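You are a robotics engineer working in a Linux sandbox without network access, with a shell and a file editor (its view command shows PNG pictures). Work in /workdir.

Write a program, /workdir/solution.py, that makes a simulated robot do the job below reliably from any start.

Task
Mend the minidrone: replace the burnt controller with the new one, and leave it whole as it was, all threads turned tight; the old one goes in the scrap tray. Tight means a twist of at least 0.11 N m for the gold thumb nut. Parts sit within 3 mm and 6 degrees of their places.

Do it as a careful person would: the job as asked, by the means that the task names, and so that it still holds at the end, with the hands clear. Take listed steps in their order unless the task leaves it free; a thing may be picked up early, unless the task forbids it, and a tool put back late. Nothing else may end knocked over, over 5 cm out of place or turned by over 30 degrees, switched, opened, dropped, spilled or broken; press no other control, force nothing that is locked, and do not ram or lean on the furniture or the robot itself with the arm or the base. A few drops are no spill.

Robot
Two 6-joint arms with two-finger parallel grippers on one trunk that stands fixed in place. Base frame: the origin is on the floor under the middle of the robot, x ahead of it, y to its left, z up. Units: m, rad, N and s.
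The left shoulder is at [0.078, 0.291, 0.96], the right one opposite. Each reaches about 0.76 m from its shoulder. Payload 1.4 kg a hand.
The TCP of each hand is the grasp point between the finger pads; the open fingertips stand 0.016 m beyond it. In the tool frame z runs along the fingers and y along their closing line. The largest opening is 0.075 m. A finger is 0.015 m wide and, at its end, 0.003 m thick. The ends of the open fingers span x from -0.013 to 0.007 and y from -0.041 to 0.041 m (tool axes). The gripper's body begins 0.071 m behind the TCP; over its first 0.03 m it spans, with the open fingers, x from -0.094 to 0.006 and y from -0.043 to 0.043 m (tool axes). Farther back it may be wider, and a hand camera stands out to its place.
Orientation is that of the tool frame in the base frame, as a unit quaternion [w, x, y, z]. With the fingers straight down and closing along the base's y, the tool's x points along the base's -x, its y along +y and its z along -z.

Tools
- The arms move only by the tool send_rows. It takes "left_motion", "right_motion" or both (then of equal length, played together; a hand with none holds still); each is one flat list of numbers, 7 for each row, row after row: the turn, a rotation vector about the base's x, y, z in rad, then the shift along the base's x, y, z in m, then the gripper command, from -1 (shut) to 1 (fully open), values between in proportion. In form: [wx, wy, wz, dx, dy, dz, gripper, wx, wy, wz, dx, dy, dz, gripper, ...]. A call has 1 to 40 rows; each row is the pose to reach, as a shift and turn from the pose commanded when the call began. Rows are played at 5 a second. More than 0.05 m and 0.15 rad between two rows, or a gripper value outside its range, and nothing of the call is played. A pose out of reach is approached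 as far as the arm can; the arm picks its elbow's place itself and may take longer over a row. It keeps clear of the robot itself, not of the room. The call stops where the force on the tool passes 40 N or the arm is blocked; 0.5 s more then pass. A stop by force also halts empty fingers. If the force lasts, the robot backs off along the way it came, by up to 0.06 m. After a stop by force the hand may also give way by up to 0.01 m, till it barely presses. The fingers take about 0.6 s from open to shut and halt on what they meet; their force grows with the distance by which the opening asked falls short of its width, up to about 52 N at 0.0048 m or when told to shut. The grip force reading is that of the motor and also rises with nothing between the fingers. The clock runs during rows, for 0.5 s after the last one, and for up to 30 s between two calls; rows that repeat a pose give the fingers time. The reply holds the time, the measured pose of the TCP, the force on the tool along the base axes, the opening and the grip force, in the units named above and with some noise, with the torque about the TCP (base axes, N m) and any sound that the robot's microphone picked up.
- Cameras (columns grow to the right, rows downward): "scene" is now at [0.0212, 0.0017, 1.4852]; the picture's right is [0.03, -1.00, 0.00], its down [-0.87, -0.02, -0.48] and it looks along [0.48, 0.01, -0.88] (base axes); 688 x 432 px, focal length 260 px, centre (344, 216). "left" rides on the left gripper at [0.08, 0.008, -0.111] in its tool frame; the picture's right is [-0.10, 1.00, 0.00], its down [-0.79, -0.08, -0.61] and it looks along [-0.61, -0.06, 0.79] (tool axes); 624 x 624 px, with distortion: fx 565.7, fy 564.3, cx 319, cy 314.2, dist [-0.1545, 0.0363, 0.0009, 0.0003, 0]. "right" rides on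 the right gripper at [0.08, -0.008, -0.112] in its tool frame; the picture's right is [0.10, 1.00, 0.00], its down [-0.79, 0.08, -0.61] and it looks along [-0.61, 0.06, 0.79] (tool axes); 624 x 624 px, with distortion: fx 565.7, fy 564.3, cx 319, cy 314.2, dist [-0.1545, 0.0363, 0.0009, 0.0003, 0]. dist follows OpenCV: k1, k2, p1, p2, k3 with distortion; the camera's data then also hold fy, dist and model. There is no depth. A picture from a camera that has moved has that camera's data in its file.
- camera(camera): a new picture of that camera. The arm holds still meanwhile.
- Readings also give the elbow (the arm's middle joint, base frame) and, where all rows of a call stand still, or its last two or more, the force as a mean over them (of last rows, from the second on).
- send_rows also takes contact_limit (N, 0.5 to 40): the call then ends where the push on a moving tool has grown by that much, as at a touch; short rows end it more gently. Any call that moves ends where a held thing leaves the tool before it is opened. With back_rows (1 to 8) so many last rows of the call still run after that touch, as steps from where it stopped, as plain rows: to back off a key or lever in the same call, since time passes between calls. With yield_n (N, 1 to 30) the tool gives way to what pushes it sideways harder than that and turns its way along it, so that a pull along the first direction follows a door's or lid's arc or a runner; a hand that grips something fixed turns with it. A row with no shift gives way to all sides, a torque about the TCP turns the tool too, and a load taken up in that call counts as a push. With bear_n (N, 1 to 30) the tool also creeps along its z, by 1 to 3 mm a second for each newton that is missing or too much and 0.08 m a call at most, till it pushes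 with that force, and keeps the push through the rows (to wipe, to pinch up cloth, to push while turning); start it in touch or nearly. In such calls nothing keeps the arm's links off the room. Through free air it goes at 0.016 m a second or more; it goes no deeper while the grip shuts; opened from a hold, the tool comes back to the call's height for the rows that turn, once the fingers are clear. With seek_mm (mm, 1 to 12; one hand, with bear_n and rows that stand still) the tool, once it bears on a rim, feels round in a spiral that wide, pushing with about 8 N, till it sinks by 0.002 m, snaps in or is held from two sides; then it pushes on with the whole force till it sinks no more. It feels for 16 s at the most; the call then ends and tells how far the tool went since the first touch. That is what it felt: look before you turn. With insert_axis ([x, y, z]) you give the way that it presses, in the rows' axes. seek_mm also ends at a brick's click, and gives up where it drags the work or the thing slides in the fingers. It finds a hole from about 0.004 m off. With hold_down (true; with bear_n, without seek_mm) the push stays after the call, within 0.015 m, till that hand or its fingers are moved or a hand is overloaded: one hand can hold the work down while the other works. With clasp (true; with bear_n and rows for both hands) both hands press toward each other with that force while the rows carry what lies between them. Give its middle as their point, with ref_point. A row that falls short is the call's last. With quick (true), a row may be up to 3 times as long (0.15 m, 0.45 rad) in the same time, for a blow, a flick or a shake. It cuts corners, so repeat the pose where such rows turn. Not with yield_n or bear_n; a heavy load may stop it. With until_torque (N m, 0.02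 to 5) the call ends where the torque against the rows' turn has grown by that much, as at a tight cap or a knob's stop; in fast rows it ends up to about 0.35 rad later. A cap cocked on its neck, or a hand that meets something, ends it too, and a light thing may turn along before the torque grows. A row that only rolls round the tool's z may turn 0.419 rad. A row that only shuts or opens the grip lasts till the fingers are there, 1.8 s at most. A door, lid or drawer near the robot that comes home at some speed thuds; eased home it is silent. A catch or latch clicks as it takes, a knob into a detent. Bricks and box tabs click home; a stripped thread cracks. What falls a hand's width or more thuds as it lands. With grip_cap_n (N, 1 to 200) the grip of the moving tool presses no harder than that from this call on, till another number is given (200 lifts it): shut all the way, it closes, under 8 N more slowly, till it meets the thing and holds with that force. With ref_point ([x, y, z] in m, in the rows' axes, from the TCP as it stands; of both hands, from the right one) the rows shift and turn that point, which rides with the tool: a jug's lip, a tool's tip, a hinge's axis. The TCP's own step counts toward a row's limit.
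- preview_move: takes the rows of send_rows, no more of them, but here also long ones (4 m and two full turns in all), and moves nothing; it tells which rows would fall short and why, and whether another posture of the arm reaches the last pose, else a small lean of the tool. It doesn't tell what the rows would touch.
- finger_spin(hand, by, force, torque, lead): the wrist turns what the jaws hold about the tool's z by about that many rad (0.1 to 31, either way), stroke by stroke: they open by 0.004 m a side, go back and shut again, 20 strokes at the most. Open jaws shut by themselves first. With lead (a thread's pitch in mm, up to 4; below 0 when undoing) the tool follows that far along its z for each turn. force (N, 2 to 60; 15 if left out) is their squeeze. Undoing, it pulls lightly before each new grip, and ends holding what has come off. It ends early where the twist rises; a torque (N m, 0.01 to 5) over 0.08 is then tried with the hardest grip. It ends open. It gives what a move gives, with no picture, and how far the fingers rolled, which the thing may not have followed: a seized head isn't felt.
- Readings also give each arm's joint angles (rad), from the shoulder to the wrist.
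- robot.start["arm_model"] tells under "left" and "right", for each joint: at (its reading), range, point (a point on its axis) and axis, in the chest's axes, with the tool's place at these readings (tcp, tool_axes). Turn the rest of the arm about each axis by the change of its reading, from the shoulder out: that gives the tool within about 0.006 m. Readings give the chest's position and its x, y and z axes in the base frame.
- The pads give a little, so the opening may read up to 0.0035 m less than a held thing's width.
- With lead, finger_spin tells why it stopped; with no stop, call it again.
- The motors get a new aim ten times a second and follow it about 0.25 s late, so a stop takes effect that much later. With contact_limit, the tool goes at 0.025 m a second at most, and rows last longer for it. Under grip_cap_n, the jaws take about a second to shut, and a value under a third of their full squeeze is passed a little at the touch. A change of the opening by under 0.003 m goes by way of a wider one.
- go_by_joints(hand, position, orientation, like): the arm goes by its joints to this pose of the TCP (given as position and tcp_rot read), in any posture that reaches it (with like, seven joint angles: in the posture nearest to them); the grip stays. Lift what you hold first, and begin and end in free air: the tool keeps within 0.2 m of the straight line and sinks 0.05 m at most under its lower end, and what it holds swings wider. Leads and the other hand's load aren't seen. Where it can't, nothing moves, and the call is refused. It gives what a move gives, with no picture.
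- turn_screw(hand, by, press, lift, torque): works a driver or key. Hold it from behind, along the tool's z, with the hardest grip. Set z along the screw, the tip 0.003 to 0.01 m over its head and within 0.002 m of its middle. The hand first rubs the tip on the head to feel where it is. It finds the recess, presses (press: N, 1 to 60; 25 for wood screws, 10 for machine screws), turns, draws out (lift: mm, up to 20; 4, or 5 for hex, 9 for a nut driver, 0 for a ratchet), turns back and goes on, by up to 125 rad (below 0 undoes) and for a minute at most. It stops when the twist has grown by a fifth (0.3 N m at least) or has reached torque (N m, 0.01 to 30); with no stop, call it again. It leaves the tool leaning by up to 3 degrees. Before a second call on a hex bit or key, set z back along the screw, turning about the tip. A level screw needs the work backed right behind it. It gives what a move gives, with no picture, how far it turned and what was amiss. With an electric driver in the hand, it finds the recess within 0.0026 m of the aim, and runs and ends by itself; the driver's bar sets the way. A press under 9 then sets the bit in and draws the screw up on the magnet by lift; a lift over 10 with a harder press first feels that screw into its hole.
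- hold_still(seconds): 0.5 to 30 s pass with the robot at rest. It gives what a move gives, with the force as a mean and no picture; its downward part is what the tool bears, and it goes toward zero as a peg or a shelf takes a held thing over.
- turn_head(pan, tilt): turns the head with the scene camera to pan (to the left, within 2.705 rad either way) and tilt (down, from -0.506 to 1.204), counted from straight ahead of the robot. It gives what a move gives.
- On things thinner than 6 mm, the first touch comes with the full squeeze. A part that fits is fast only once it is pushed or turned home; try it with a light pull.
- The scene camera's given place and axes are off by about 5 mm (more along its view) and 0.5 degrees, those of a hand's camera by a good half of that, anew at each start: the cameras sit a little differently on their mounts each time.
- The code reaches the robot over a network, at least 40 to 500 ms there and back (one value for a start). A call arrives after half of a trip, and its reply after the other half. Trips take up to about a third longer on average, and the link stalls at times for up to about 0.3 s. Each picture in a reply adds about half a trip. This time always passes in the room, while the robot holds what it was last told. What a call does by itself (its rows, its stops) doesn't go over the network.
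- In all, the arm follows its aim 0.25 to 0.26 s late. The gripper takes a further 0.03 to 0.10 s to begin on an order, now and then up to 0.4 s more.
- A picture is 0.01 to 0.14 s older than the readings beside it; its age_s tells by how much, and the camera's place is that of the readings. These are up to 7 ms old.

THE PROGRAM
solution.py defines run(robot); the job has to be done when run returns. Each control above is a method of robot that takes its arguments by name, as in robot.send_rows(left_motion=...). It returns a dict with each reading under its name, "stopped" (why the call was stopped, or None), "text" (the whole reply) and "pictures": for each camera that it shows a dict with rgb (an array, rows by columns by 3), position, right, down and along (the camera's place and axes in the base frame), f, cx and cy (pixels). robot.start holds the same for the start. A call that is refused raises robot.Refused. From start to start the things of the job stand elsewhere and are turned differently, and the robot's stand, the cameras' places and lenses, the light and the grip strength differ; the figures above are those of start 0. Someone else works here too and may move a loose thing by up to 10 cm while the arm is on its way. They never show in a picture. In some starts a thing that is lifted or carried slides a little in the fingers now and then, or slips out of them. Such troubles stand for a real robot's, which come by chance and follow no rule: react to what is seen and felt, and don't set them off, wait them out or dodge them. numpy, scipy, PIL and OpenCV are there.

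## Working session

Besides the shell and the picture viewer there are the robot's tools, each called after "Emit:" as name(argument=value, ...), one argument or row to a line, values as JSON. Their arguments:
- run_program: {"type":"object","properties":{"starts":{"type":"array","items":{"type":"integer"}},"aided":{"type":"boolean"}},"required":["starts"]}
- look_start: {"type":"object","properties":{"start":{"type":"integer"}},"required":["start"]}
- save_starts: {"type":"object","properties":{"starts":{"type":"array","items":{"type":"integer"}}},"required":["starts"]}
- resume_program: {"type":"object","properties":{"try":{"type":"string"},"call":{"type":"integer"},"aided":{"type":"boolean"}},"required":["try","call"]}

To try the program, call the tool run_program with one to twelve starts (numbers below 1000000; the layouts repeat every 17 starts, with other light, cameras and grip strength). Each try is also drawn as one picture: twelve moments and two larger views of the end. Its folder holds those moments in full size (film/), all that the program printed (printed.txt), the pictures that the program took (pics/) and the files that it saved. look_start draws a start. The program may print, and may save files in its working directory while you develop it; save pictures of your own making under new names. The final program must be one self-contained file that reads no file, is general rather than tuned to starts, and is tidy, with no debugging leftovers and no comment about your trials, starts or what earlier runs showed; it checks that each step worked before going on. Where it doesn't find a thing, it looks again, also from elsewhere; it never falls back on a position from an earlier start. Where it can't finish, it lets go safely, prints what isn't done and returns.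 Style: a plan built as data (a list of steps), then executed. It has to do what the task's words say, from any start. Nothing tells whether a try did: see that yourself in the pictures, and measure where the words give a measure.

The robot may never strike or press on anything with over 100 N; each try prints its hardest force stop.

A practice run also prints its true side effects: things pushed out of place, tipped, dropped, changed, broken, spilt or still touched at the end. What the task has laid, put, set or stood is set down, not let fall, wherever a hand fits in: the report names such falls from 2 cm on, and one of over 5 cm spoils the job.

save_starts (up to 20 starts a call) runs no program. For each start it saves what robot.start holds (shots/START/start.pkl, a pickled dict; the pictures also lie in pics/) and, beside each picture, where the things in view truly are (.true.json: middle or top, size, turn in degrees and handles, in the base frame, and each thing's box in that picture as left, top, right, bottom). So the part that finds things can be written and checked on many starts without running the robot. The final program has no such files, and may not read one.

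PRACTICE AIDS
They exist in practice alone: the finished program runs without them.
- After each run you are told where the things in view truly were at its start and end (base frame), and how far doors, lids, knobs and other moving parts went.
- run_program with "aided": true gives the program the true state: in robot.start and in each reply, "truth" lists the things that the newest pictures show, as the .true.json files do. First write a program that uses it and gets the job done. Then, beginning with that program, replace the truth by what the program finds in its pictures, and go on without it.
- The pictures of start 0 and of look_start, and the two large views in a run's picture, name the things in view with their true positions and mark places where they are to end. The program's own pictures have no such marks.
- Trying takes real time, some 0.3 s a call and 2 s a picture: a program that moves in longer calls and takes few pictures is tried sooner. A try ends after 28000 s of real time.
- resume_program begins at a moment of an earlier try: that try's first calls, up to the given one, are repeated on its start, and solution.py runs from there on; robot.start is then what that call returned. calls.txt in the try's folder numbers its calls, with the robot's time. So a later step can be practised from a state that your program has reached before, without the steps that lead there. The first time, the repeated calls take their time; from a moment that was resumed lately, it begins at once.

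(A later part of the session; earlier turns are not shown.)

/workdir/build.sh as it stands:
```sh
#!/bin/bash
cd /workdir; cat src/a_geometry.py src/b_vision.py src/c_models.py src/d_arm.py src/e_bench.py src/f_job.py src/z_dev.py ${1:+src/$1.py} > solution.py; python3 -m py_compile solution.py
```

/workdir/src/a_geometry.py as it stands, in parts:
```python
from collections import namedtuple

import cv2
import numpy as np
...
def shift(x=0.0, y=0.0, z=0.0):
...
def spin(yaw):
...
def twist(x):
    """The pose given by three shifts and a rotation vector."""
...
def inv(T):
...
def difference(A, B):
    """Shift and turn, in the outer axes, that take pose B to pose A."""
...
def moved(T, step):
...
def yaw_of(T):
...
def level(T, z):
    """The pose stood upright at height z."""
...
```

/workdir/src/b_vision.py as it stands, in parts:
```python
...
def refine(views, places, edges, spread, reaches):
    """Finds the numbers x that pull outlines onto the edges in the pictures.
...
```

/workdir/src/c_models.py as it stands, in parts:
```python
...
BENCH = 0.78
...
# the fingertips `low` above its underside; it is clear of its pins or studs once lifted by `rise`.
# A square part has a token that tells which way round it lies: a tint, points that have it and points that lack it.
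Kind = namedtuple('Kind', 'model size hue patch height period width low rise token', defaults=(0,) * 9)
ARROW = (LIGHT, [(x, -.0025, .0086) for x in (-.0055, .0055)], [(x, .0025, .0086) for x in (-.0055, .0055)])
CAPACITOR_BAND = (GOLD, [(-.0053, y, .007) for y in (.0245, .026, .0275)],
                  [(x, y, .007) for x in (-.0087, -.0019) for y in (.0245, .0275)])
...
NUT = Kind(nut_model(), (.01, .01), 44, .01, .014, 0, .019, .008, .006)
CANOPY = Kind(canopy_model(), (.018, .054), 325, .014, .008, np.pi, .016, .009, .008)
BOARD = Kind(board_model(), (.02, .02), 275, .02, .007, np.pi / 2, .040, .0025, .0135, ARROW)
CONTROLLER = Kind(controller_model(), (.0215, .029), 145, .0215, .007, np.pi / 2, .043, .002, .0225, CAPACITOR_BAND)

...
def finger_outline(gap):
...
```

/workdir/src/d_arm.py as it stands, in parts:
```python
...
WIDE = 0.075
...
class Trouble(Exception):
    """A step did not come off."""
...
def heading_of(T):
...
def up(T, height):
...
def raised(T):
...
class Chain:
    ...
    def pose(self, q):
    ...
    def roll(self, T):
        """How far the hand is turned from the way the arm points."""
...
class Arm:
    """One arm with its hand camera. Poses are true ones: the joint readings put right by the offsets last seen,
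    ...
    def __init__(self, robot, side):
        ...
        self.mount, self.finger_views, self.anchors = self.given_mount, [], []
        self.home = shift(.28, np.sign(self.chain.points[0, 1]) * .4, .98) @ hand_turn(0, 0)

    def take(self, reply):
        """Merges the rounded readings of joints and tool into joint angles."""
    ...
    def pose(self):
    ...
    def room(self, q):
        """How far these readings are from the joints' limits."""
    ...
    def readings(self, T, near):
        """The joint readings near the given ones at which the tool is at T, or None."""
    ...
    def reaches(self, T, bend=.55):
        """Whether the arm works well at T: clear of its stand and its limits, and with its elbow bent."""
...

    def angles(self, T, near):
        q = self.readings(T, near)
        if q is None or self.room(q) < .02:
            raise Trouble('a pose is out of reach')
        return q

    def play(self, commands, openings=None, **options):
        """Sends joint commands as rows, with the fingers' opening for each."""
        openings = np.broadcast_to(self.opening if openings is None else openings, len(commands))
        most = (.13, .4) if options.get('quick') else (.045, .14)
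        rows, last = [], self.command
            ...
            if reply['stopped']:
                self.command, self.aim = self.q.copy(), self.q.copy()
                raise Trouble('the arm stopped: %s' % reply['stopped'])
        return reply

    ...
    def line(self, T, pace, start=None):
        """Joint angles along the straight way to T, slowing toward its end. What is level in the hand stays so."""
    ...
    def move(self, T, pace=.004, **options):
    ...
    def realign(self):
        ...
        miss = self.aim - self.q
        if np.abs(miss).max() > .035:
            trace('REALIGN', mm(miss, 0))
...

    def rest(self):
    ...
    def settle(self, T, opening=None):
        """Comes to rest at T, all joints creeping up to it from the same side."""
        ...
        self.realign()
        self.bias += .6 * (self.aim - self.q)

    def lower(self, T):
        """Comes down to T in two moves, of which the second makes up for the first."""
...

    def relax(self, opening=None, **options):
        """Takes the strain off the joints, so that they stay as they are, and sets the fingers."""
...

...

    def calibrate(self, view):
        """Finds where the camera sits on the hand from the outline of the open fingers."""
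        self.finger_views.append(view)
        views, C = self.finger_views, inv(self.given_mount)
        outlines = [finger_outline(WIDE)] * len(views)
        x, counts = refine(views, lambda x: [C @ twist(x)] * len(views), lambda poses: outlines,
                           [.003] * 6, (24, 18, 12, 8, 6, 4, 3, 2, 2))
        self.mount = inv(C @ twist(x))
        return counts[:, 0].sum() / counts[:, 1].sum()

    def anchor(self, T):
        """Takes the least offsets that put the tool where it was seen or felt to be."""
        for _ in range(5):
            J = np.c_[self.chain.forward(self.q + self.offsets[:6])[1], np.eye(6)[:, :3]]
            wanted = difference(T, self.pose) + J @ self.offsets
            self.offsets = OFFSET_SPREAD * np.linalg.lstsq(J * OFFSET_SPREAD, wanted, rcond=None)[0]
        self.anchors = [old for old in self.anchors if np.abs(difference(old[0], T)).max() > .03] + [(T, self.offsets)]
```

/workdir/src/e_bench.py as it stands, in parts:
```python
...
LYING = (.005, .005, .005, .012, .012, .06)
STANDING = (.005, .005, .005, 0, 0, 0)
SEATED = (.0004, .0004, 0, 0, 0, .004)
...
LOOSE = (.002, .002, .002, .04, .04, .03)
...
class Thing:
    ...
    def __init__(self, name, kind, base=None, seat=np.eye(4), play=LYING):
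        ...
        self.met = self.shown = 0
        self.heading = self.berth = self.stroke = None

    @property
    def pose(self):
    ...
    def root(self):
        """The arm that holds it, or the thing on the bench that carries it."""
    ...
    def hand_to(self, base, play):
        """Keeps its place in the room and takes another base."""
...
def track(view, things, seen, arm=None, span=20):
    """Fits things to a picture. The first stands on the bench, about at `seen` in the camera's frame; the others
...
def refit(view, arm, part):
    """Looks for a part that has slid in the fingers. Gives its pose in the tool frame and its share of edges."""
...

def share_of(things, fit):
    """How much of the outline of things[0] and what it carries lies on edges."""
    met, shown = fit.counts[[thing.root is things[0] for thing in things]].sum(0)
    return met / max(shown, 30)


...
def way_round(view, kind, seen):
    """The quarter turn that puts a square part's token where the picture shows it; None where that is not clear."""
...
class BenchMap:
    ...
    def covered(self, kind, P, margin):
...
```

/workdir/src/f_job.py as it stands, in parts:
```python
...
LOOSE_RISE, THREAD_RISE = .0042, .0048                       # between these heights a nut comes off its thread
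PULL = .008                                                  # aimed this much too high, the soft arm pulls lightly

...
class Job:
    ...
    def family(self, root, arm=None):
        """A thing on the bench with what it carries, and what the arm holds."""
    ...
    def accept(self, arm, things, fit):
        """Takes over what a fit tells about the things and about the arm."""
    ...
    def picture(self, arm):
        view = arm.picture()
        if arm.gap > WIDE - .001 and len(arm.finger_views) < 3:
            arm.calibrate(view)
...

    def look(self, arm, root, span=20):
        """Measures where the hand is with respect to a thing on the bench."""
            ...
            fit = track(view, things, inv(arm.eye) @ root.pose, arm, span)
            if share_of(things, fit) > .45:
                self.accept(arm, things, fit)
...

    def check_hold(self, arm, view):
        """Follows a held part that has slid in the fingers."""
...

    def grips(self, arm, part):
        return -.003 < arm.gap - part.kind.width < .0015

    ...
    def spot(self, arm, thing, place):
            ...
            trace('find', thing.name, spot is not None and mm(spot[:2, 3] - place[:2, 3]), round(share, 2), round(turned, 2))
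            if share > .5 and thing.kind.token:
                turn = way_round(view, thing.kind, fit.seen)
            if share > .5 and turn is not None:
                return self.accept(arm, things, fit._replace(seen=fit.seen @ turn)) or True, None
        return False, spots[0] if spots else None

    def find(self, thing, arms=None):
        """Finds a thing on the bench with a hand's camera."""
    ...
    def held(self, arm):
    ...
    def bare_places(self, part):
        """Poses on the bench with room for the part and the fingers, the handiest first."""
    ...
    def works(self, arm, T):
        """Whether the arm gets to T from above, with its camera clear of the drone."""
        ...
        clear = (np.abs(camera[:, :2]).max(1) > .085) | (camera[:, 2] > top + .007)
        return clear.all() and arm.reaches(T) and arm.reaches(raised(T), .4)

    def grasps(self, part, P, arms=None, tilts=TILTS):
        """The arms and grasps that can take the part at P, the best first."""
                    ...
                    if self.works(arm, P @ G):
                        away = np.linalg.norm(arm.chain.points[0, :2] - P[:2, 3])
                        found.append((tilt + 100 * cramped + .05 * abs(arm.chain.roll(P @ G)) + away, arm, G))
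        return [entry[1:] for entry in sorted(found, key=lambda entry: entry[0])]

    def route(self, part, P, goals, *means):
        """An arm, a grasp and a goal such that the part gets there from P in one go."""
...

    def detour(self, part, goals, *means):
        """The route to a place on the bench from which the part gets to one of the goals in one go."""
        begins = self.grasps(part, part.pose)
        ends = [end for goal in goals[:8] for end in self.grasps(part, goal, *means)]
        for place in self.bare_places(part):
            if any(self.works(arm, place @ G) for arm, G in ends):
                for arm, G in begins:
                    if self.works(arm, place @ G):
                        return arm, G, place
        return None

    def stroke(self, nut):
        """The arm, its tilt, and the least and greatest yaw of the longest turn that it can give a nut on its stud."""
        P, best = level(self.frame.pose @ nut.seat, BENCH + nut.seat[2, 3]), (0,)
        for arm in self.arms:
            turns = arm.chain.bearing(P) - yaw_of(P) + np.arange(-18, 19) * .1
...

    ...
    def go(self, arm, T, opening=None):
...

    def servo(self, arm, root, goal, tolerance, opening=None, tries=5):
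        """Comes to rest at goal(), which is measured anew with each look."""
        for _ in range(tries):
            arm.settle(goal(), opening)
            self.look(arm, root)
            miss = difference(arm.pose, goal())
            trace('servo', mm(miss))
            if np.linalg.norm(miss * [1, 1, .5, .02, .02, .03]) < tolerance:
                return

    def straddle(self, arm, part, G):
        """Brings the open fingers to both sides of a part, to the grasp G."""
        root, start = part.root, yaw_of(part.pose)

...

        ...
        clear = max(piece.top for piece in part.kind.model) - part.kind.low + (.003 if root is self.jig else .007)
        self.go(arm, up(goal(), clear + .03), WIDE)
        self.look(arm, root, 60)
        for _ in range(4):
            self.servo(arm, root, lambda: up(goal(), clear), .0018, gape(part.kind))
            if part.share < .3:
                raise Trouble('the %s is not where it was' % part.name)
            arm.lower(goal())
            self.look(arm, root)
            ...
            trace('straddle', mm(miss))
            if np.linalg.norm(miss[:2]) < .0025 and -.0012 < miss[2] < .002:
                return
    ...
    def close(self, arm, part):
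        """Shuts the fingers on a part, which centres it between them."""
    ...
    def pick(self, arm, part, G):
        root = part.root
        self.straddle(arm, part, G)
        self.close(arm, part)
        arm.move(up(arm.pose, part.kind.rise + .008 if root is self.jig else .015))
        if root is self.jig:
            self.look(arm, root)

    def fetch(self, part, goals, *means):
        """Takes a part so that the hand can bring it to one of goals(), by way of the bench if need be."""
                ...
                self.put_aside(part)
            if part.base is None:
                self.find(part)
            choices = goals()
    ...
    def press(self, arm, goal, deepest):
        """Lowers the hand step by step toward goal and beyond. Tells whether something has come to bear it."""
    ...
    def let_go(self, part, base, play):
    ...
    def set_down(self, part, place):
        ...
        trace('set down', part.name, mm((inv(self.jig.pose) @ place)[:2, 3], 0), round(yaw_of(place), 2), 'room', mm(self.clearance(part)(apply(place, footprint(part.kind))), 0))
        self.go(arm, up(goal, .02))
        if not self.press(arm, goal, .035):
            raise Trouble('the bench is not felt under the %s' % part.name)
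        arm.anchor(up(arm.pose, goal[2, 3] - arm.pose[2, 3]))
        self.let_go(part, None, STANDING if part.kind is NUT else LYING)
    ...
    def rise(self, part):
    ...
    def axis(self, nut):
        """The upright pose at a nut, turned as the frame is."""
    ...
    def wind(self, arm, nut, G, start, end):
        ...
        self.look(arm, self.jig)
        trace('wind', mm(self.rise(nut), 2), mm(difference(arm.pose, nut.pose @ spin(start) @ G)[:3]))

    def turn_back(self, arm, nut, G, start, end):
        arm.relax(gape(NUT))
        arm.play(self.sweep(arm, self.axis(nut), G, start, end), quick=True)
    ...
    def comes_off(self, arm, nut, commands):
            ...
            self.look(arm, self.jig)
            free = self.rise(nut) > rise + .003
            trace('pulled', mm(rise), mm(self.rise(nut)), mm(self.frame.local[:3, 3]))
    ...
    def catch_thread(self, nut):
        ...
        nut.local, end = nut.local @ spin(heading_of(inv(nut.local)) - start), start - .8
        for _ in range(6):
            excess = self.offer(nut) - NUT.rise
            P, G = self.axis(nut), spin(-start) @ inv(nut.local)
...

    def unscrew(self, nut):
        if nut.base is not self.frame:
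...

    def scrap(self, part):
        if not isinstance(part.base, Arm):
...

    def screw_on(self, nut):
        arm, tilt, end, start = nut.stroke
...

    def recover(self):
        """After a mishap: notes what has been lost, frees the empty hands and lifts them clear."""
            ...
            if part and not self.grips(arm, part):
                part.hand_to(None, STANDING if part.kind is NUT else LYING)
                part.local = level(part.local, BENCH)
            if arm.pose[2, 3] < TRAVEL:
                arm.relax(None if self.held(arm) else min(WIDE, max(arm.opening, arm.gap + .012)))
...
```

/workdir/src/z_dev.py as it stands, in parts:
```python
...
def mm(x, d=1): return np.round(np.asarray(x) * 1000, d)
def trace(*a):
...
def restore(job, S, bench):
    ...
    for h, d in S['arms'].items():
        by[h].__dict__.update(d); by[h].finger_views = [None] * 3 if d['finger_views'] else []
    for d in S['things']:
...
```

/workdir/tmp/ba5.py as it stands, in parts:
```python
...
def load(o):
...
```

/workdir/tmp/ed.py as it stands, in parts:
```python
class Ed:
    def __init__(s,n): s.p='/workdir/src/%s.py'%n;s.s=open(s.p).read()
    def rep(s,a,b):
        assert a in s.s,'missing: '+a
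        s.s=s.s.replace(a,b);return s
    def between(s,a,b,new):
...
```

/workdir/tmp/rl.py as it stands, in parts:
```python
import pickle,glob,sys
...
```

```bash
cd /workdir; cat > tmp/ws.py <<'E'
import re,sys,glob,numpy as np
np.set_printoptions(precision=1,suppress=True,linewidth=200)
for f in sorted(glob.glob('/workdir/runs/%s*/trace.txt'%sys.argv[1])):
    T=open(f).read()
    W=np.array([[float(x) for x in m.split()] for m in re.findall(r'wind \S+ \[([^\]]*)\]',T)])
    if len(W): print(f.split('/')[-2],len(W),'xy p50 %.1f p90 %.1f max %.1f'%tuple(np.percentile(np.linalg.norm(W[:,:2],axis=1),[50,90,100])),'z',np.percentile(W[:,2],[0,10,50,90,100]))
E
python3 tmp/ws.py 028; grep -hE "refit|slipped|REALIGN|SOUND" runs/028*/trace.txt | cut -c1-120 | awk '{$1="";print}' | sort | uniq | head -50; grep -h "pulled" runs/028*/trace.txt | cut -c1-100
```

```text
028_start0 28 xy p50 0.8 p90 1.9 max 3.3 z [-1.2 -0.9 -0.4  0.3  1.1]
028_start12 20 xy p50 0.5 p90 2.1 max 2.8 z [-1.7 -0.9 -0.6 -0.2  0. ]
028_start2 24 xy p50 0.8 p90 1.7 max 2.2 z [-2.4 -1.1 -0.6 -0.1  0.4]
028_start4 31 xy p50 0.9 p90 2.4 max 3.8 z [-1.6 -1.1 -0.1  0.5  0.8]
028_start5 21 xy p50 1.1 p90 2.3 max 3.3 z [-2.2 -1.3 -0.8  0.2  0.3]
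028_start6 26 xy p50 0.8 p90 1.7 max 2.8 z [-1.9 -1.4 -0.5  0.2  1.1]
028_start7 20 xy p50 0.9 p90 1.4 max 1.6 z [-2.  -1.6 -0.8  0.4  1.2]
028_start8 41 xy p50 2.8 p90 8.9 max 10.5 z [-2.2 -1.1 -0.5  0.2  1.8]
 n=139 refit second nut 0.486 0.491 [-0.1 -0.1 0.1 5. -4.4 -1.8]
 n=18 REALIGN [ -1. -38. 60. -50. 7. 74.]
 n=344 refit canopy 0.493 0.61 [ -0.5 -0. -0.1 -1.2 -38.3 -3.2]
 n=346 refit canopy 0.487 0.599 [ 1.9 0.1 -0.2 -3.4 129.4 0.5]
 n=39 REALIGN [ -2. -37. 32. -40. 10. 95.]
 n=408 refit canopy 0.421 0.545 [-0. -0. -0.1 -3.7 -6.3 -3.2]
 n=446 REALIGN [ 3. -26. 51. -10. -2. 6.]
 n=448 refit canopy 0.489 0.488 [ 1.2 0.1 -0.3 6.8 111.7 5.6]
 n=455 REALIGN [ -4. 30. -57. 32. 10. -1.]
 n=469 REALIGN [ -1. -21. 41. -17. -10. -1.]
 n=47 refit first nut 0.486 0.485 [-0.1 -0.1 0.2 4.6 2.7 -1.2]
 n=479 REALIGN [ 1. 29. -53. 30. 11. -2.]
 n=485 REALIGN [ -0. -18. 42. -19. -9. 4.]
 n=487 REALIGN [ -5. 13. -36. 14. 1. -2.]
 n=500 REALIGN [ 4. -17. 42. -13. 3. 4.]
 n=506 REALIGN [ -1. 23. -44. 28. 7. -8.]
 n=508 REALIGN [ -2. -17. 37. -16. -8. 9.]
 n=518 REALIGN [ 1. 20. -40. 21. 6. -9.]
 n=59 refit first nut 0.446 0.606 [ 0.2 -0.1 -0.6 4.5 -31.6 -2.5]
 n=604 refit canopy 0.431 0.587 [ 2.6 0.1 -1. 7.5 123.7 3.9]
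 n=619 refit canopy 0.438 0.568 [ 2.5 0.1 -0.8 -0.8 144.5 1.3]
 n=623 refit canopy 0.497 0.59 [ 2. 0.1 0. -6.1 142.4 -8.1]
 n=638 refit canopy 0.491 0.577 [ 2.5 0.1 -0.8 -6.5 144.2 -2.3]
 n=66 refit first nut 0.401 0.583 [ 0.1 0.1 -0.6 4.1 -34.6 -2. ]
 n=73 refit first nut 0.298 0.347 [ 0.2 -0. -0.4 -6. -19.2 3.1]
 n=75 refit first nut 0.439 0.447 [ 0.1 0.2 -0.3 -8.8 -14.1 5. ]
 n=86 REALIGN [ -4. -30. 24. -50. 2. 153.]
161.7 n=45 pulled 5.2 12.5 [ 0.2 -0.2  0.2]
360.9 n=130 pulled 5.5 5.2 [ 0.9 -0.5  0.6]
373.0 n=137 pulled 5.3 8.5 [1.2 0.  0.2]
114.7 n=39 pulled 4.9 13.7 [-0.3  0.  -0. ]
234.9 n=85 pulled 5.0 12.0 [0.2 0.1 0.1]
137.7 n=45 pulled 5.3 11.8 [ 0.8 -0.7 -0.4]
272.0 n=95 pulled 4.5 12.9 [ 0.6 -0.  -0.4]
165.5 n=59 pulled 5.7 4.6 [-0.3 -0.1  0.6]
177.3 n=66 pulled 5.2 4.7 [-0.1 -0.3  0.8]
189.1 n=73 pulled 6.4 10.0 [-0.4  0.  -0.1]
334.2 n=129 pulled 5.2 5.2 [-0.5  0.5  1.1]
346.7 n=136 pulled 5.8 10.9 [-0.4  0.3  0.2]
131.8 n=45 pulled 4.6 5.0 [ 0.2 -0.3  2.3]
145.1 n=52 pulled 5.2 11.2 [ 0.7 -0.1  0.3]
286.1 n=103 pulled 4.9 12.0 [ 0.  -0.  -0.4]
166.0 n=51 pulled 5.4 14.2 [ 0.5  0.1 -0.4]
284.2 n=97 pulled 5.1 5.5 [1.  1.8 1.9]
296.4 n=104 pulled 5.7 11.0 [ 0.9 -0.2 -0.4]
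121.1 n=37 pulled 4.9 4.3 [-0.9 -0.3  1.6]
135.3 n=44 pulled 5.2 12.8 [-0.7  0.1 -0. ]
278.3 n=94 pulled 4.7 12.2 [-0.3 -0.3  0.3]
823.2 n=394 pulled 3.7 3.9 [-4.3 -2.   2.7]
267.5 n=103 pulled 4.6 11.6 [ 0.  -1.   0.1]
546.8 n=198 pulled 4.8 14.3 [ 0.2 -3.5 -3.1]
```

```bash
cd /workdir; cat > tmp/mv.py <<'E'
"""true moves of the new controller / tray / others before they are handled: mv.py RUNPREFIX"""
exec(open('/workdir/tmp/rl.py').read());import numpy as np
for d in sorted(glob.glob('/workdir/runs/%s*'%sys.argv[1])):
    try: st,L=pickle.load(open(d+'/log.pkl','rb'))
    except Exception: continue
    last={};out=[]
    for e in [dict(kind='call',n=0,o=st)]+L:
        if e['kind']!='call': continue
        T=e['o'].get('truth') or []
        for t in T:
            if 'centre' not in t or sum(x['name']==t['name'] for x in T)>1 or 'nut' in t['name'] : continue
            p=np.array(t['centre']);k=t['name']
            if k in last and np.linalg.norm(p-last[k][1])>.012 and abs(p[2]-last[k][1][2])<.004 and p[2]<.80: out.append('%s n=%d..%d d=%s'%(k[:8],last[k][0],e['n'],np.round((p-last[k][1])*1e3)[:2]))
            last[k]=(e['n'],p)
    print(d.split('/')[-1],'; '.join(out))
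E
python3 tmp/mv.py 02; cat runs/028_start12/printed.txt | head -20
```

```text
020_start1 
020_start4 
021_start1 
021_start13 
021_start4 
021_start6 
022_start1 
023_start1 
024_start1 
025_start1 
026_start1 
027_start1 250 mm c n=346..348 d=[  2. -12.]; 250 mm c n=349..353 d=[-2. 12.]
028_start0 250 mm c n=342..350 d=[-2. 12.]; 250 mm c n=356..357 d=[  2. -12.]; 250 mm c n=358..362 d=[-2. 12.]; 250 mm c n=362..363 d=[  2. -12.]; 250 mm c n=364..377 d=[-2. 12.]; 250 mm c n=377..378 d=[  2. -12.]; 250 mm c n=379..389 d=[-2. 12.]; 250 mm c n=389..390 d=[  2. -12.]; 250 mm c n=397..401 d=[-2. 12.]; 250 mm c n=401..402 d=[  2. -12.]; 250 mm c n=403..416 d=[-2. 12.]; 250 mm c n=416..417 d=[  2. -12.]; 250 mm c n=418..428 d=[-2. 12.]; 250 mm c n=434..435 d=[  2. -12.]; 250 mm c n=436..440 d=[-2. 12.]; 250 mm c n=440..441 d=[  2. -12.]; 250 mm c n=442..444 d=[-2. 12.]; 250 mm c n=455..456 d=[  2. -12.]; 250 mm c n=457..467 d=[-2. 12.]; 250 mm c n=467..468 d=[  2. -12.]; 250 mm c n=475..479 d=[-2. 12.]; 250 mm c n=479..480 d=[  2. -12.]; 250 mm c n=481..494 d=[-2. 12.]; 250 mm c n=494..495 d=[  2. -12.]; 250 mm c n=496..506 d=[-2. 12.]; 250 mm c n=506..507 d=[  2. -12.]; 250 mm c n=508..512 d=[-2. 12.]; 250 mm c n=512..513 d=[  2. -12.]; 250 mm c n=514..518 d=[-2. 12.]; 250 mm c n=518..519 d=[  2. -12.]; 250 mm c n=520..533 d=[-2. 12.]; 250 mm c n=533..534 d=[  2. -12.]
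028_start12 
028_start2 
028_start4 
028_start5 
028_start6 
028_start7 
028_start8 
Trouble: the flight board is not where it was.
Trouble: the flight board is not where it was.
Trouble: the flight board is not where it was.
Trouble: the flight board is not where it was.
Trouble: the flight board is not where it was.
486.8 n=243 UNDONE [('fit', 'flight board')]
```

```bash
cd /workdir; cp -r src old/src_028; python3 - <<'E'
exec(open('/workdir/tmp/ed.py').read())
Ed('a_geometry').rep("from collections import namedtuple\n","from collections import namedtuple\nfrom itertools import product\n").save()
Ed('c_models').rep("""# A square part has a token that tells which way round it lies: a tint, points that have it and points that lack it.
Kind = namedtuple('Kind', 'model size hue patch height period width low rise token', defaults=(0,) * 9)
""","""# A square part has a token that tells which way round it lies: a tint, points that have it and points that lack it.
# sure: the share of its outline that has to lie on edges for it to count as seen.
Kind = namedtuple('Kind', 'model size hue patch height period width low rise token sure', defaults=(0,) * 9 + (.45,))
""").rep(".040, .0025, .0135, ARROW)",".040, .0028, .0135, ARROW, .3)").rep(".043, .002, .0225, CAPACITOR_BAND)",".043, .0023, .0225, CAPACITOR_BAND, .3)").save()

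a=Ed('d_arm')
a.rep("""        self.home = shift(""","""        self.calibrate(view)
        self.home = shift(""")
a.between("    def angles(self, T, near):","    def play(",'''    def angles(self, T, near):
        """The readings for T; where that is just out of reach, for T with the hand leaning outward."""
        bearing = self.chain.bearing(T)
        for lean in np.arange(0, .5, .02):
            q = self.readings(moved(T, lean * np.array([0, 0, 0, np.sin(bearing), -np.cos(bearing), 0])), near)
            if q is not None and q[2] > .3 and self.room(q) > .035:
                return q
        raise Trouble('a pose is out of reach')

''')
a.rep("""                self.command, self.aim = self.q.copy(), self.q.copy()
                raise Trouble('the arm stopped""","""                self.take(self.robot.hold_still(seconds=.5))
                self.command, self.aim = self.q.copy(), self.q.copy()
                raise Trouble('the arm stopped""")
a.rep("np.abs(miss).max() > .035","np.abs(miss).max() > .06").rep("self.bias += .6 * (self.aim - self.q)","self.bias += .4 * (self.aim - self.q)")
a.between("    def lower(self, T):","    def relax(",'''    def lower(self, T, tolerance):
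        """Comes down to T in two moves, of which the second makes up for the first, and anew if it ends too far off."""
        for _ in range(4):
            self.move(up(T, .004))
            self.move(up(T, .004 + T[2, 3] - self.pose[2, 3]))
            self.relax()
            trace('lowered', mm(self.pose[2, 3] - T[2, 3]))
            if abs(self.pose[2, 3] - T[2, 3]) < tolerance:
                return
            self.move(up(T, .012))

''')
a.between("    def calibrate(self, view):","    def anchor(",'''    def calibrate(self, view):
        """Finds where the camera sits on the hand from the outline of the open fingers."""
        def fitted(views, mount):
            x, counts = refine(views, lambda x: [inv(mount) @ twist(x)] * len(views), lambda poses: [outline] * len(views),
                               [.003] * 6, (12, 8, 6, 4, 3, 2, 2))
            return counts[:, 0].sum(), inv(twist(x)) @ mount

        def best(views, mounts):
            return max((fitted(views, mount) for mount in mounts), key=lambda fit: fit[0])[1]

        outline, steps = finger_outline(WIDE), np.arange(-2, 3) * .0035
        self.finger_views.append(view)
        guess = best([view], [self.given_mount @ shift(*offset) for offset in product(steps, steps, (-.007, 0, .007))])
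        self.mount = best(self.finger_views, [self.mount, guess])

''')
a.save()

Ed('e_bench').rep("""        self.heading = self.berth = self.stroke = None
""","""        self.heading = self.berth = self.stroke = None
        self.failed_grasps = []
""").rep('''def share_of(things, fit):''','''def share_of(things, fit, fewest=30):''').rep("return met / max(shown, 30)","return met / max(shown, fewest)").save()

j=Ed('f_job')
j.rep("len(arm.finger_views) < 3","len(arm.finger_views) < 4")
j.rep("if share_of(things, fit) > .45:","if share_of(things, fit) > root.kind.sure:")
j.between("    def check_hold(","    def grips(",'''    def check_course(self, arm):
        """Sets the arm right by the jig, where enough of it is in view."""
        things = self.family(self.jig, arm)
        fit = track(self.picture(arm), things, inv(arm.eye) @ self.jig.pose, arm, 60)
        if share_of(things, fit, 100) > .5:
            self.accept(arm, things, fit)

    def check_hold(self, arm, view, doubt=False):
        """Follows a held part that has slid in the fingers."""
        part = self.held(arm)
        if part and not self.grips(arm, part):
            raise Trouble('the %s has slipped out' % part.name)
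        if part and (doubt or part.share < .5):
            local, share = refit(view, arm, part)
            trace('refit', part.name, part.share, share, mm(difference(local, part.local)))
            if share > part.share + (.05 if doubt else .2):
                part.local = local

''')
j.rep("""            if share > .5 and thing.kind.token:
                turn = way_round(view, thing.kind, fit.seen)
            if share > .5 and turn is not None:
                return self.accept(arm, things, fit._replace(seen=fit.seen @ turn)) or True, None
""","""            if share > thing.kind.sure + .05:
                turn = way_round(view, thing.kind, fit.seen) if thing.kind.token else turn
                if turn is not None:
                    self.accept(arm, things, fit._replace(seen=fit.seen @ turn))
                    return True, None
""")
j.rep("arm.reaches(raised(T), .4)","arm.reaches(up(T, .045), .4)")
j.rep("""                        away = np.linalg.norm(arm.chain.points[0, :2] - P[:2, 3])
                        found.append((tilt + 100 * cramped + .05 * abs(arm.chain.roll(P @ G)) + away, arm, G))
""","""                        failures = sum(side == arm.side and np.allclose(G, H) for side, H in part.failed_grasps)
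                        strain = tilt + .05 * abs(arm.chain.roll(P @ G)) + np.linalg.norm(arm.chain.points[0, :2] - P[:2, 3])
                        found.append((strain + 100 * cramped + .25 * failures, arm, G))
""")
j.between("    def detour(","    def stroke(",'''    def detour(self, part, goals, *means):
        """The route to a place on the bench from which the part gets to one of the goals in one go, or else in two."""
        begins, places = self.grasps(part, part.pose), self.bare_places(part)
        for _ in range(2):
            ends = {(arm, G.tobytes()): (arm, G) for goal in goals[:8] for arm, G in self.grasps(part, goal, *means)}
            goals, means = [], ()
            for place in places:
                if any(self.works(arm, place @ G) for arm, G in ends.values()):
                    goals.append(place)
                    for arm, G in begins:
                        if self.works(arm, place @ G):
                            return arm, G, place
        return None

''')
j.between("    def servo(","    def straddle(",'''    def servo(self, arm, root, goal, tolerance, opening=None, tries=5):
        """Comes to rest at goal(), which is measured anew with each look. A hand that has come down low and near
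        enough stays there, for what it holds may have caught on."""
        for _ in range(tries):
            arm.settle(goal(), opening)
            self.look(arm, root)
            miss = difference(arm.pose, goal())
            trace('servo', mm(miss))
            if np.linalg.norm(miss * [1, 1, .2, .02, .02, .03]) < (.0025 if miss[2] < -.003 else tolerance):
                return

''')
j.rep("""        self.go(arm, up(goal(), clear + .03), WIDE)
""","""        slack = .0011 + part.kind.low / 4
        self.go(arm, up(goal(), clear + .03), WIDE)
""").rep("""            if part.share < .3:
                raise Trouble('the %s is not where it was' % part.name)
            arm.lower(goal())""","""            if part.share < .2:
                raise Trouble('the %s is not where it was' % part.name)
            arm.lower(goal(), .8 * slack)""").rep("< .0025 and -.0012 < miss[2] < .002:","< .0025 and abs(miss[2]) < slack:")
j.rep("""        root = part.root
        self.straddle(arm, part, G)
        self.close(arm, part)
""","""        root = part.root
        part.failed_grasps.append((arm.side, G))
        self.straddle(arm, part, G)
        self.close(arm, part)
        part.failed_grasps.clear()
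""")
j.rep("""        self.go(arm, up(goal, .02))
        if not self.press(arm, goal, .035):
            raise Trouble('the bench is not felt under the %s' % part.name)
""","""        self.go(arm, up(goal, .045))
        self.check_course(arm)
        arm.move(up(goal, .02), .008)
        if not self.press(arm, goal, .035) or arm.pose[2, 3] > goal[2, 3] + .006:
            self.bench.bare &= ~self.bench.covered(part.kind, place, 0)
            arm.move(up(goal, .045), .008)
            self.check_hold(arm, self.picture(arm), doubt=True)
            raise Trouble('the %s does not come to lie on the bench' % part.name)
""")
j.rep("""mm(difference(arm.pose, nut.pose @ spin(start) @ G)[:3]))
""","""mm(difference(arm.pose, nut.pose @ spin(start) @ G)[:3]))
        if np.linalg.norm(difference(arm.pose, self.axis(nut) @ spin(start) @ G)[:3]) > .0045:
            self.straddle(arm, nut, spin(start) @ G)
""")
j.rep("free = self.rise(nut) > rise + .003","free = self.rise(nut) > rise + .0024")
j.rep("""        for _ in range(6):
            excess = self.offer(nut) - NUT.rise""","""        for ahead in SEARCH:
            excess = self.offer(nut, ahead) - NUT.rise""")
j.rep("""PULL = .008 ""","""SEARCH = (0, 0, .0012, -.0012, .0022, -.0022)                # how far ahead of its seat a part is offered, try by try
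PULL = .008 """)
j.between("        if part.base is None:\n            way = self.detour","    def unscrew(",'''        places = self.bare_places(part)
        if part.base is None:
            ends = self.grasps(part, self.frame.pose @ part.seat)
            arms = list(dict(self.grasps(part, part.pose)))
            part.berth = next((place for place in places if any(self.works(arm, place @ G) for arm, G in ends)
                               and self.grasps(part, place, arms)), None)
        else:
            way = self.route(part, part.pose, places)
            part.berth = way and way[2]

''')
j.between("    def scrap(self, part):","    def screw_on(",'''    def in_tray(self, part):
        return (np.abs((inv(self.tray.pose) @ part.pose)[:3, 3]) < (.045, .03, .02)).all()

    def scrap(self, part):
        if not isinstance(part.base, Arm):
            self.find(self.tray)
        if part.base is None and self.find(part) and self.in_tray(part):
            return part.hand_to(self.tray, LOOSE)
        turns = [spin(eighth * np.pi / 4) for eighth in (2, 6, 0, 4, 1, 3, 5, 7)]
        goal = self.fetch(part, lambda: [self.tray.pose @ shift(z=.004) @ turn for turn in turns])
        arm, inside = part.base, inv(self.tray.pose) @ goal
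        self.go(arm, up(goal @ inv(part.local), .07))
        self.look(arm, self.tray, 90)
        goal = self.tray.pose @ inside @ inv(part.local)
        arm.move(up(goal, .015), .012)
        self.press(arm, goal, .025)
        self.let_go(part, self.tray, LOOSE)
        self.look(arm, self.tray, 60)
        trace('in the tray', mm(part.local[:3, 3]), part.share)
        if part.share < .2 or not self.in_tray(part):
            self.lose(part)
            raise Trouble('the %s is not seen to lie in the tray' % part.name)

    def offer(self, part, ahead):
        """Lowers a held part over its pins or studs. Gives how far above its seat it has come to rest."""
        arm = part.base

        def goal():
            T = self.frame.pose @ part.seat @ inv(part.local)
            return shift(*spin(heading_of(T))[:3, 0] * ahead) @ T

        self.go(arm, up(goal(), part.kind.rise + .025))
        self.check_hold(arm, self.look(arm, self.jig, 60), doubt=ahead != 0 and part.kind is not NUT)
        self.servo(arm, self.jig, lambda: up(goal(), part.kind.rise + .004), .0007, tries=6)
        self.press(arm, goal(), .008)
        self.look(arm, self.jig)
        trace('offered', mm((inv(self.frame.pose @ part.seat) @ part.pose)[:3, 3]))
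        return self.rise(part)

    def fit(self, part):
        self.fetch(part, lambda: [self.frame.pose @ part.seat])
        for ahead in SEARCH:
            if self.offer(part, ahead) < .0025:
                arm = self.let_go(part, self.frame, LOOSE)
                self.look(arm, self.jig)
                miss = difference(part.local, part.seat)
                trace('seated', mm(miss), part.share)
                if part.share < .2 or np.linalg.norm(miss[:3]) > .002 or np.linalg.norm(miss[3:]) > .06:
                    raise Trouble('the %s does not sit right' % part.name)
                part.play = SEATED
                return
            part.base.move(up(part.base.pose, part.kind.rise + .008 - self.rise(part)))
        raise Trouble('the %s does not go home' % part.name)

''')
j.rep("""                part.hand_to(None, STANDING if part.kind is NUT else LYING)
                part.local = level(part.local, BENCH)
            if arm""","""                self.lose(part)
            if arm""")
j.rep("""    def recover(self):""",'''    def lose(self, part):
        """Takes a part to be on the bench, somewhere near where it was."""
        part.hand_to(None, STANDING if part.kind is NUT else LYING)
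        part.local = level(part.local, BENCH)

    def recover(self):''')
j.save()
Ed('z_dev').rep("by[h].finger_views = [None] * 3 if","by[h].finger_views = [None] * 4 if").save()
E
./build.sh; python3 tmp/t1.py; cat > tmp/t2.py <<'E'
exec(open('/workdir/tmp/st.py').read())
job=state('028_start4',326);c=job.named['new controller'];goal=job.frame.pose@c.seat;t=time.time()
for i in range(3):
    w=job.route(c,c.pose,[goal]) or job.detour(c,[goal]);print(w[0].side,np.round(w[2][:2,3],3),round(yaw_of(w[2]),2),time.time()-t)
    if w[2] is goal: break
    c.local=w[2]
for s in (8,12,1):
    st=pickle.load(open(f'/workdir/shots/{s}/start.pkl','rb'))
    for side in('left','right'):
        t=time.time();a=Arm(Fake(st),side);print(s,side,mm(difference(a.mount,a.given_mount)),round(time.time()-t,1))
job=state('028_start2',266);a=job.arms[0];p=a.line(raised(a.pose),.01);print(np.round(p[::3],3))
E
python3 tmp/t2.py
```

```text
[[ 0.9874  0.1584  0.      0.5036]
 [-0.1584  0.9874  0.     -0.1591]
 [ 0.      0.      1.      0.78  ]
 [ 0.      0.      0.      1.    ]] [[ 0.0017 -1.      0.      0.5236]
 [ 1.      0.0017  0.     -0.0311]
 [ 0.      0.      1.      0.78  ]
 [ 0.      0.      0.      1.    ]] [[ 1.      0.0039  0.      0.5405]
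 [-0.0039  1.      0.      0.1051]
 [ 0.      0.      1.      0.8065]
 [ 0.      0.      0.      1.    ]]
begin [('right', np.float64(1.41), np.float64(0.22)), ('right', np.float64(1.41), np.float64(0.32)), ('right', np.float64(1.41), np.float64(0.42)), ('right', np.float64(1.41), np.float64(0.5))]
end [('left', np.float64(-1.57), np.float64(0.22)), ('left', np.float64(-1.57), np.float64(0.32)), ('left', np.float64(-1.57), np.float64(0.42)), ('left', np.float64(-1.57), np.float64(0.5))]
8367
{np.float64(-0.0), np.float64(-0.8), np.float64(3.1), np.float64(-2.4), np.float64(-1.6)} {np.float64(0.8), np.float64(1.6)}
right [ 0.516 -0.023] -0.0 1.7537760734558105
left [0.541 0.105] -0.0 1.8227193355560303
8 left [-3.2  4.9  5.8  1.9  3.3 -2.9] 1.2
8 right [-0.   0.2  1.4 -1.9 -1.4  3.7] 0.9
12 left [ 0.2 -0.2  1.2  3.5 -1.1 -0.5] 1.1
12 right [-5.9  0.7  5.6  0.6  2.3 -3. ] 1.1
1 left [ 3.8 -1.5 -3.8  0.4  1.8  1.7] 1.1
1 right [ 5.6 -1.8 -6.2  0.6 -0.7 -1.8] 1.1
[[0.222 1.059 0.869 1.051 1.658 0.128]
 [0.222 1.053 0.823 1.105 1.658 0.128]
 [0.222 1.055 0.724 1.207 1.658 0.127]
 [0.222 1.087 0.561 1.342 1.658 0.127]
 [0.222 1.078 0.505 1.391 1.658 0.127]]
```

```bash
cd /workdir && ./build.sh && wc -l src/*.py solution.py && ls runs 2>/dev/null | tail; ls
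```

```text
    86 src/a_geometry.py
   217 src/b_vision.py
    60 src/base0.py
   115 src/c_models.py
   276 src/d_arm.py
   164 src/e_bench.py
   704 src/f_job.py
   112 src/vis0.py
    19 src/x1.py
    26 src/x10.py
    30 src/x2.py
    63 src/x3.py
    15 src/x4.py
    15 src/x4b.py
    63 src/x5.py
    67 src/x6.py
    19 src/x7.py
    15 src/x7b.py
    20 src/x8.py
     7 src/x9.py
    43 src/x_common.py
    91 src/z_dev.py
  1653 solution.py
  3880 total
026_start1
027_start1
028_start0
028_start12
028_start2
028_start4
028_start5
028_start6
028_start7
028_start8
__pycache__
build.sh
old
pics
runs
shots
solution.py
src
start0
tmp
```

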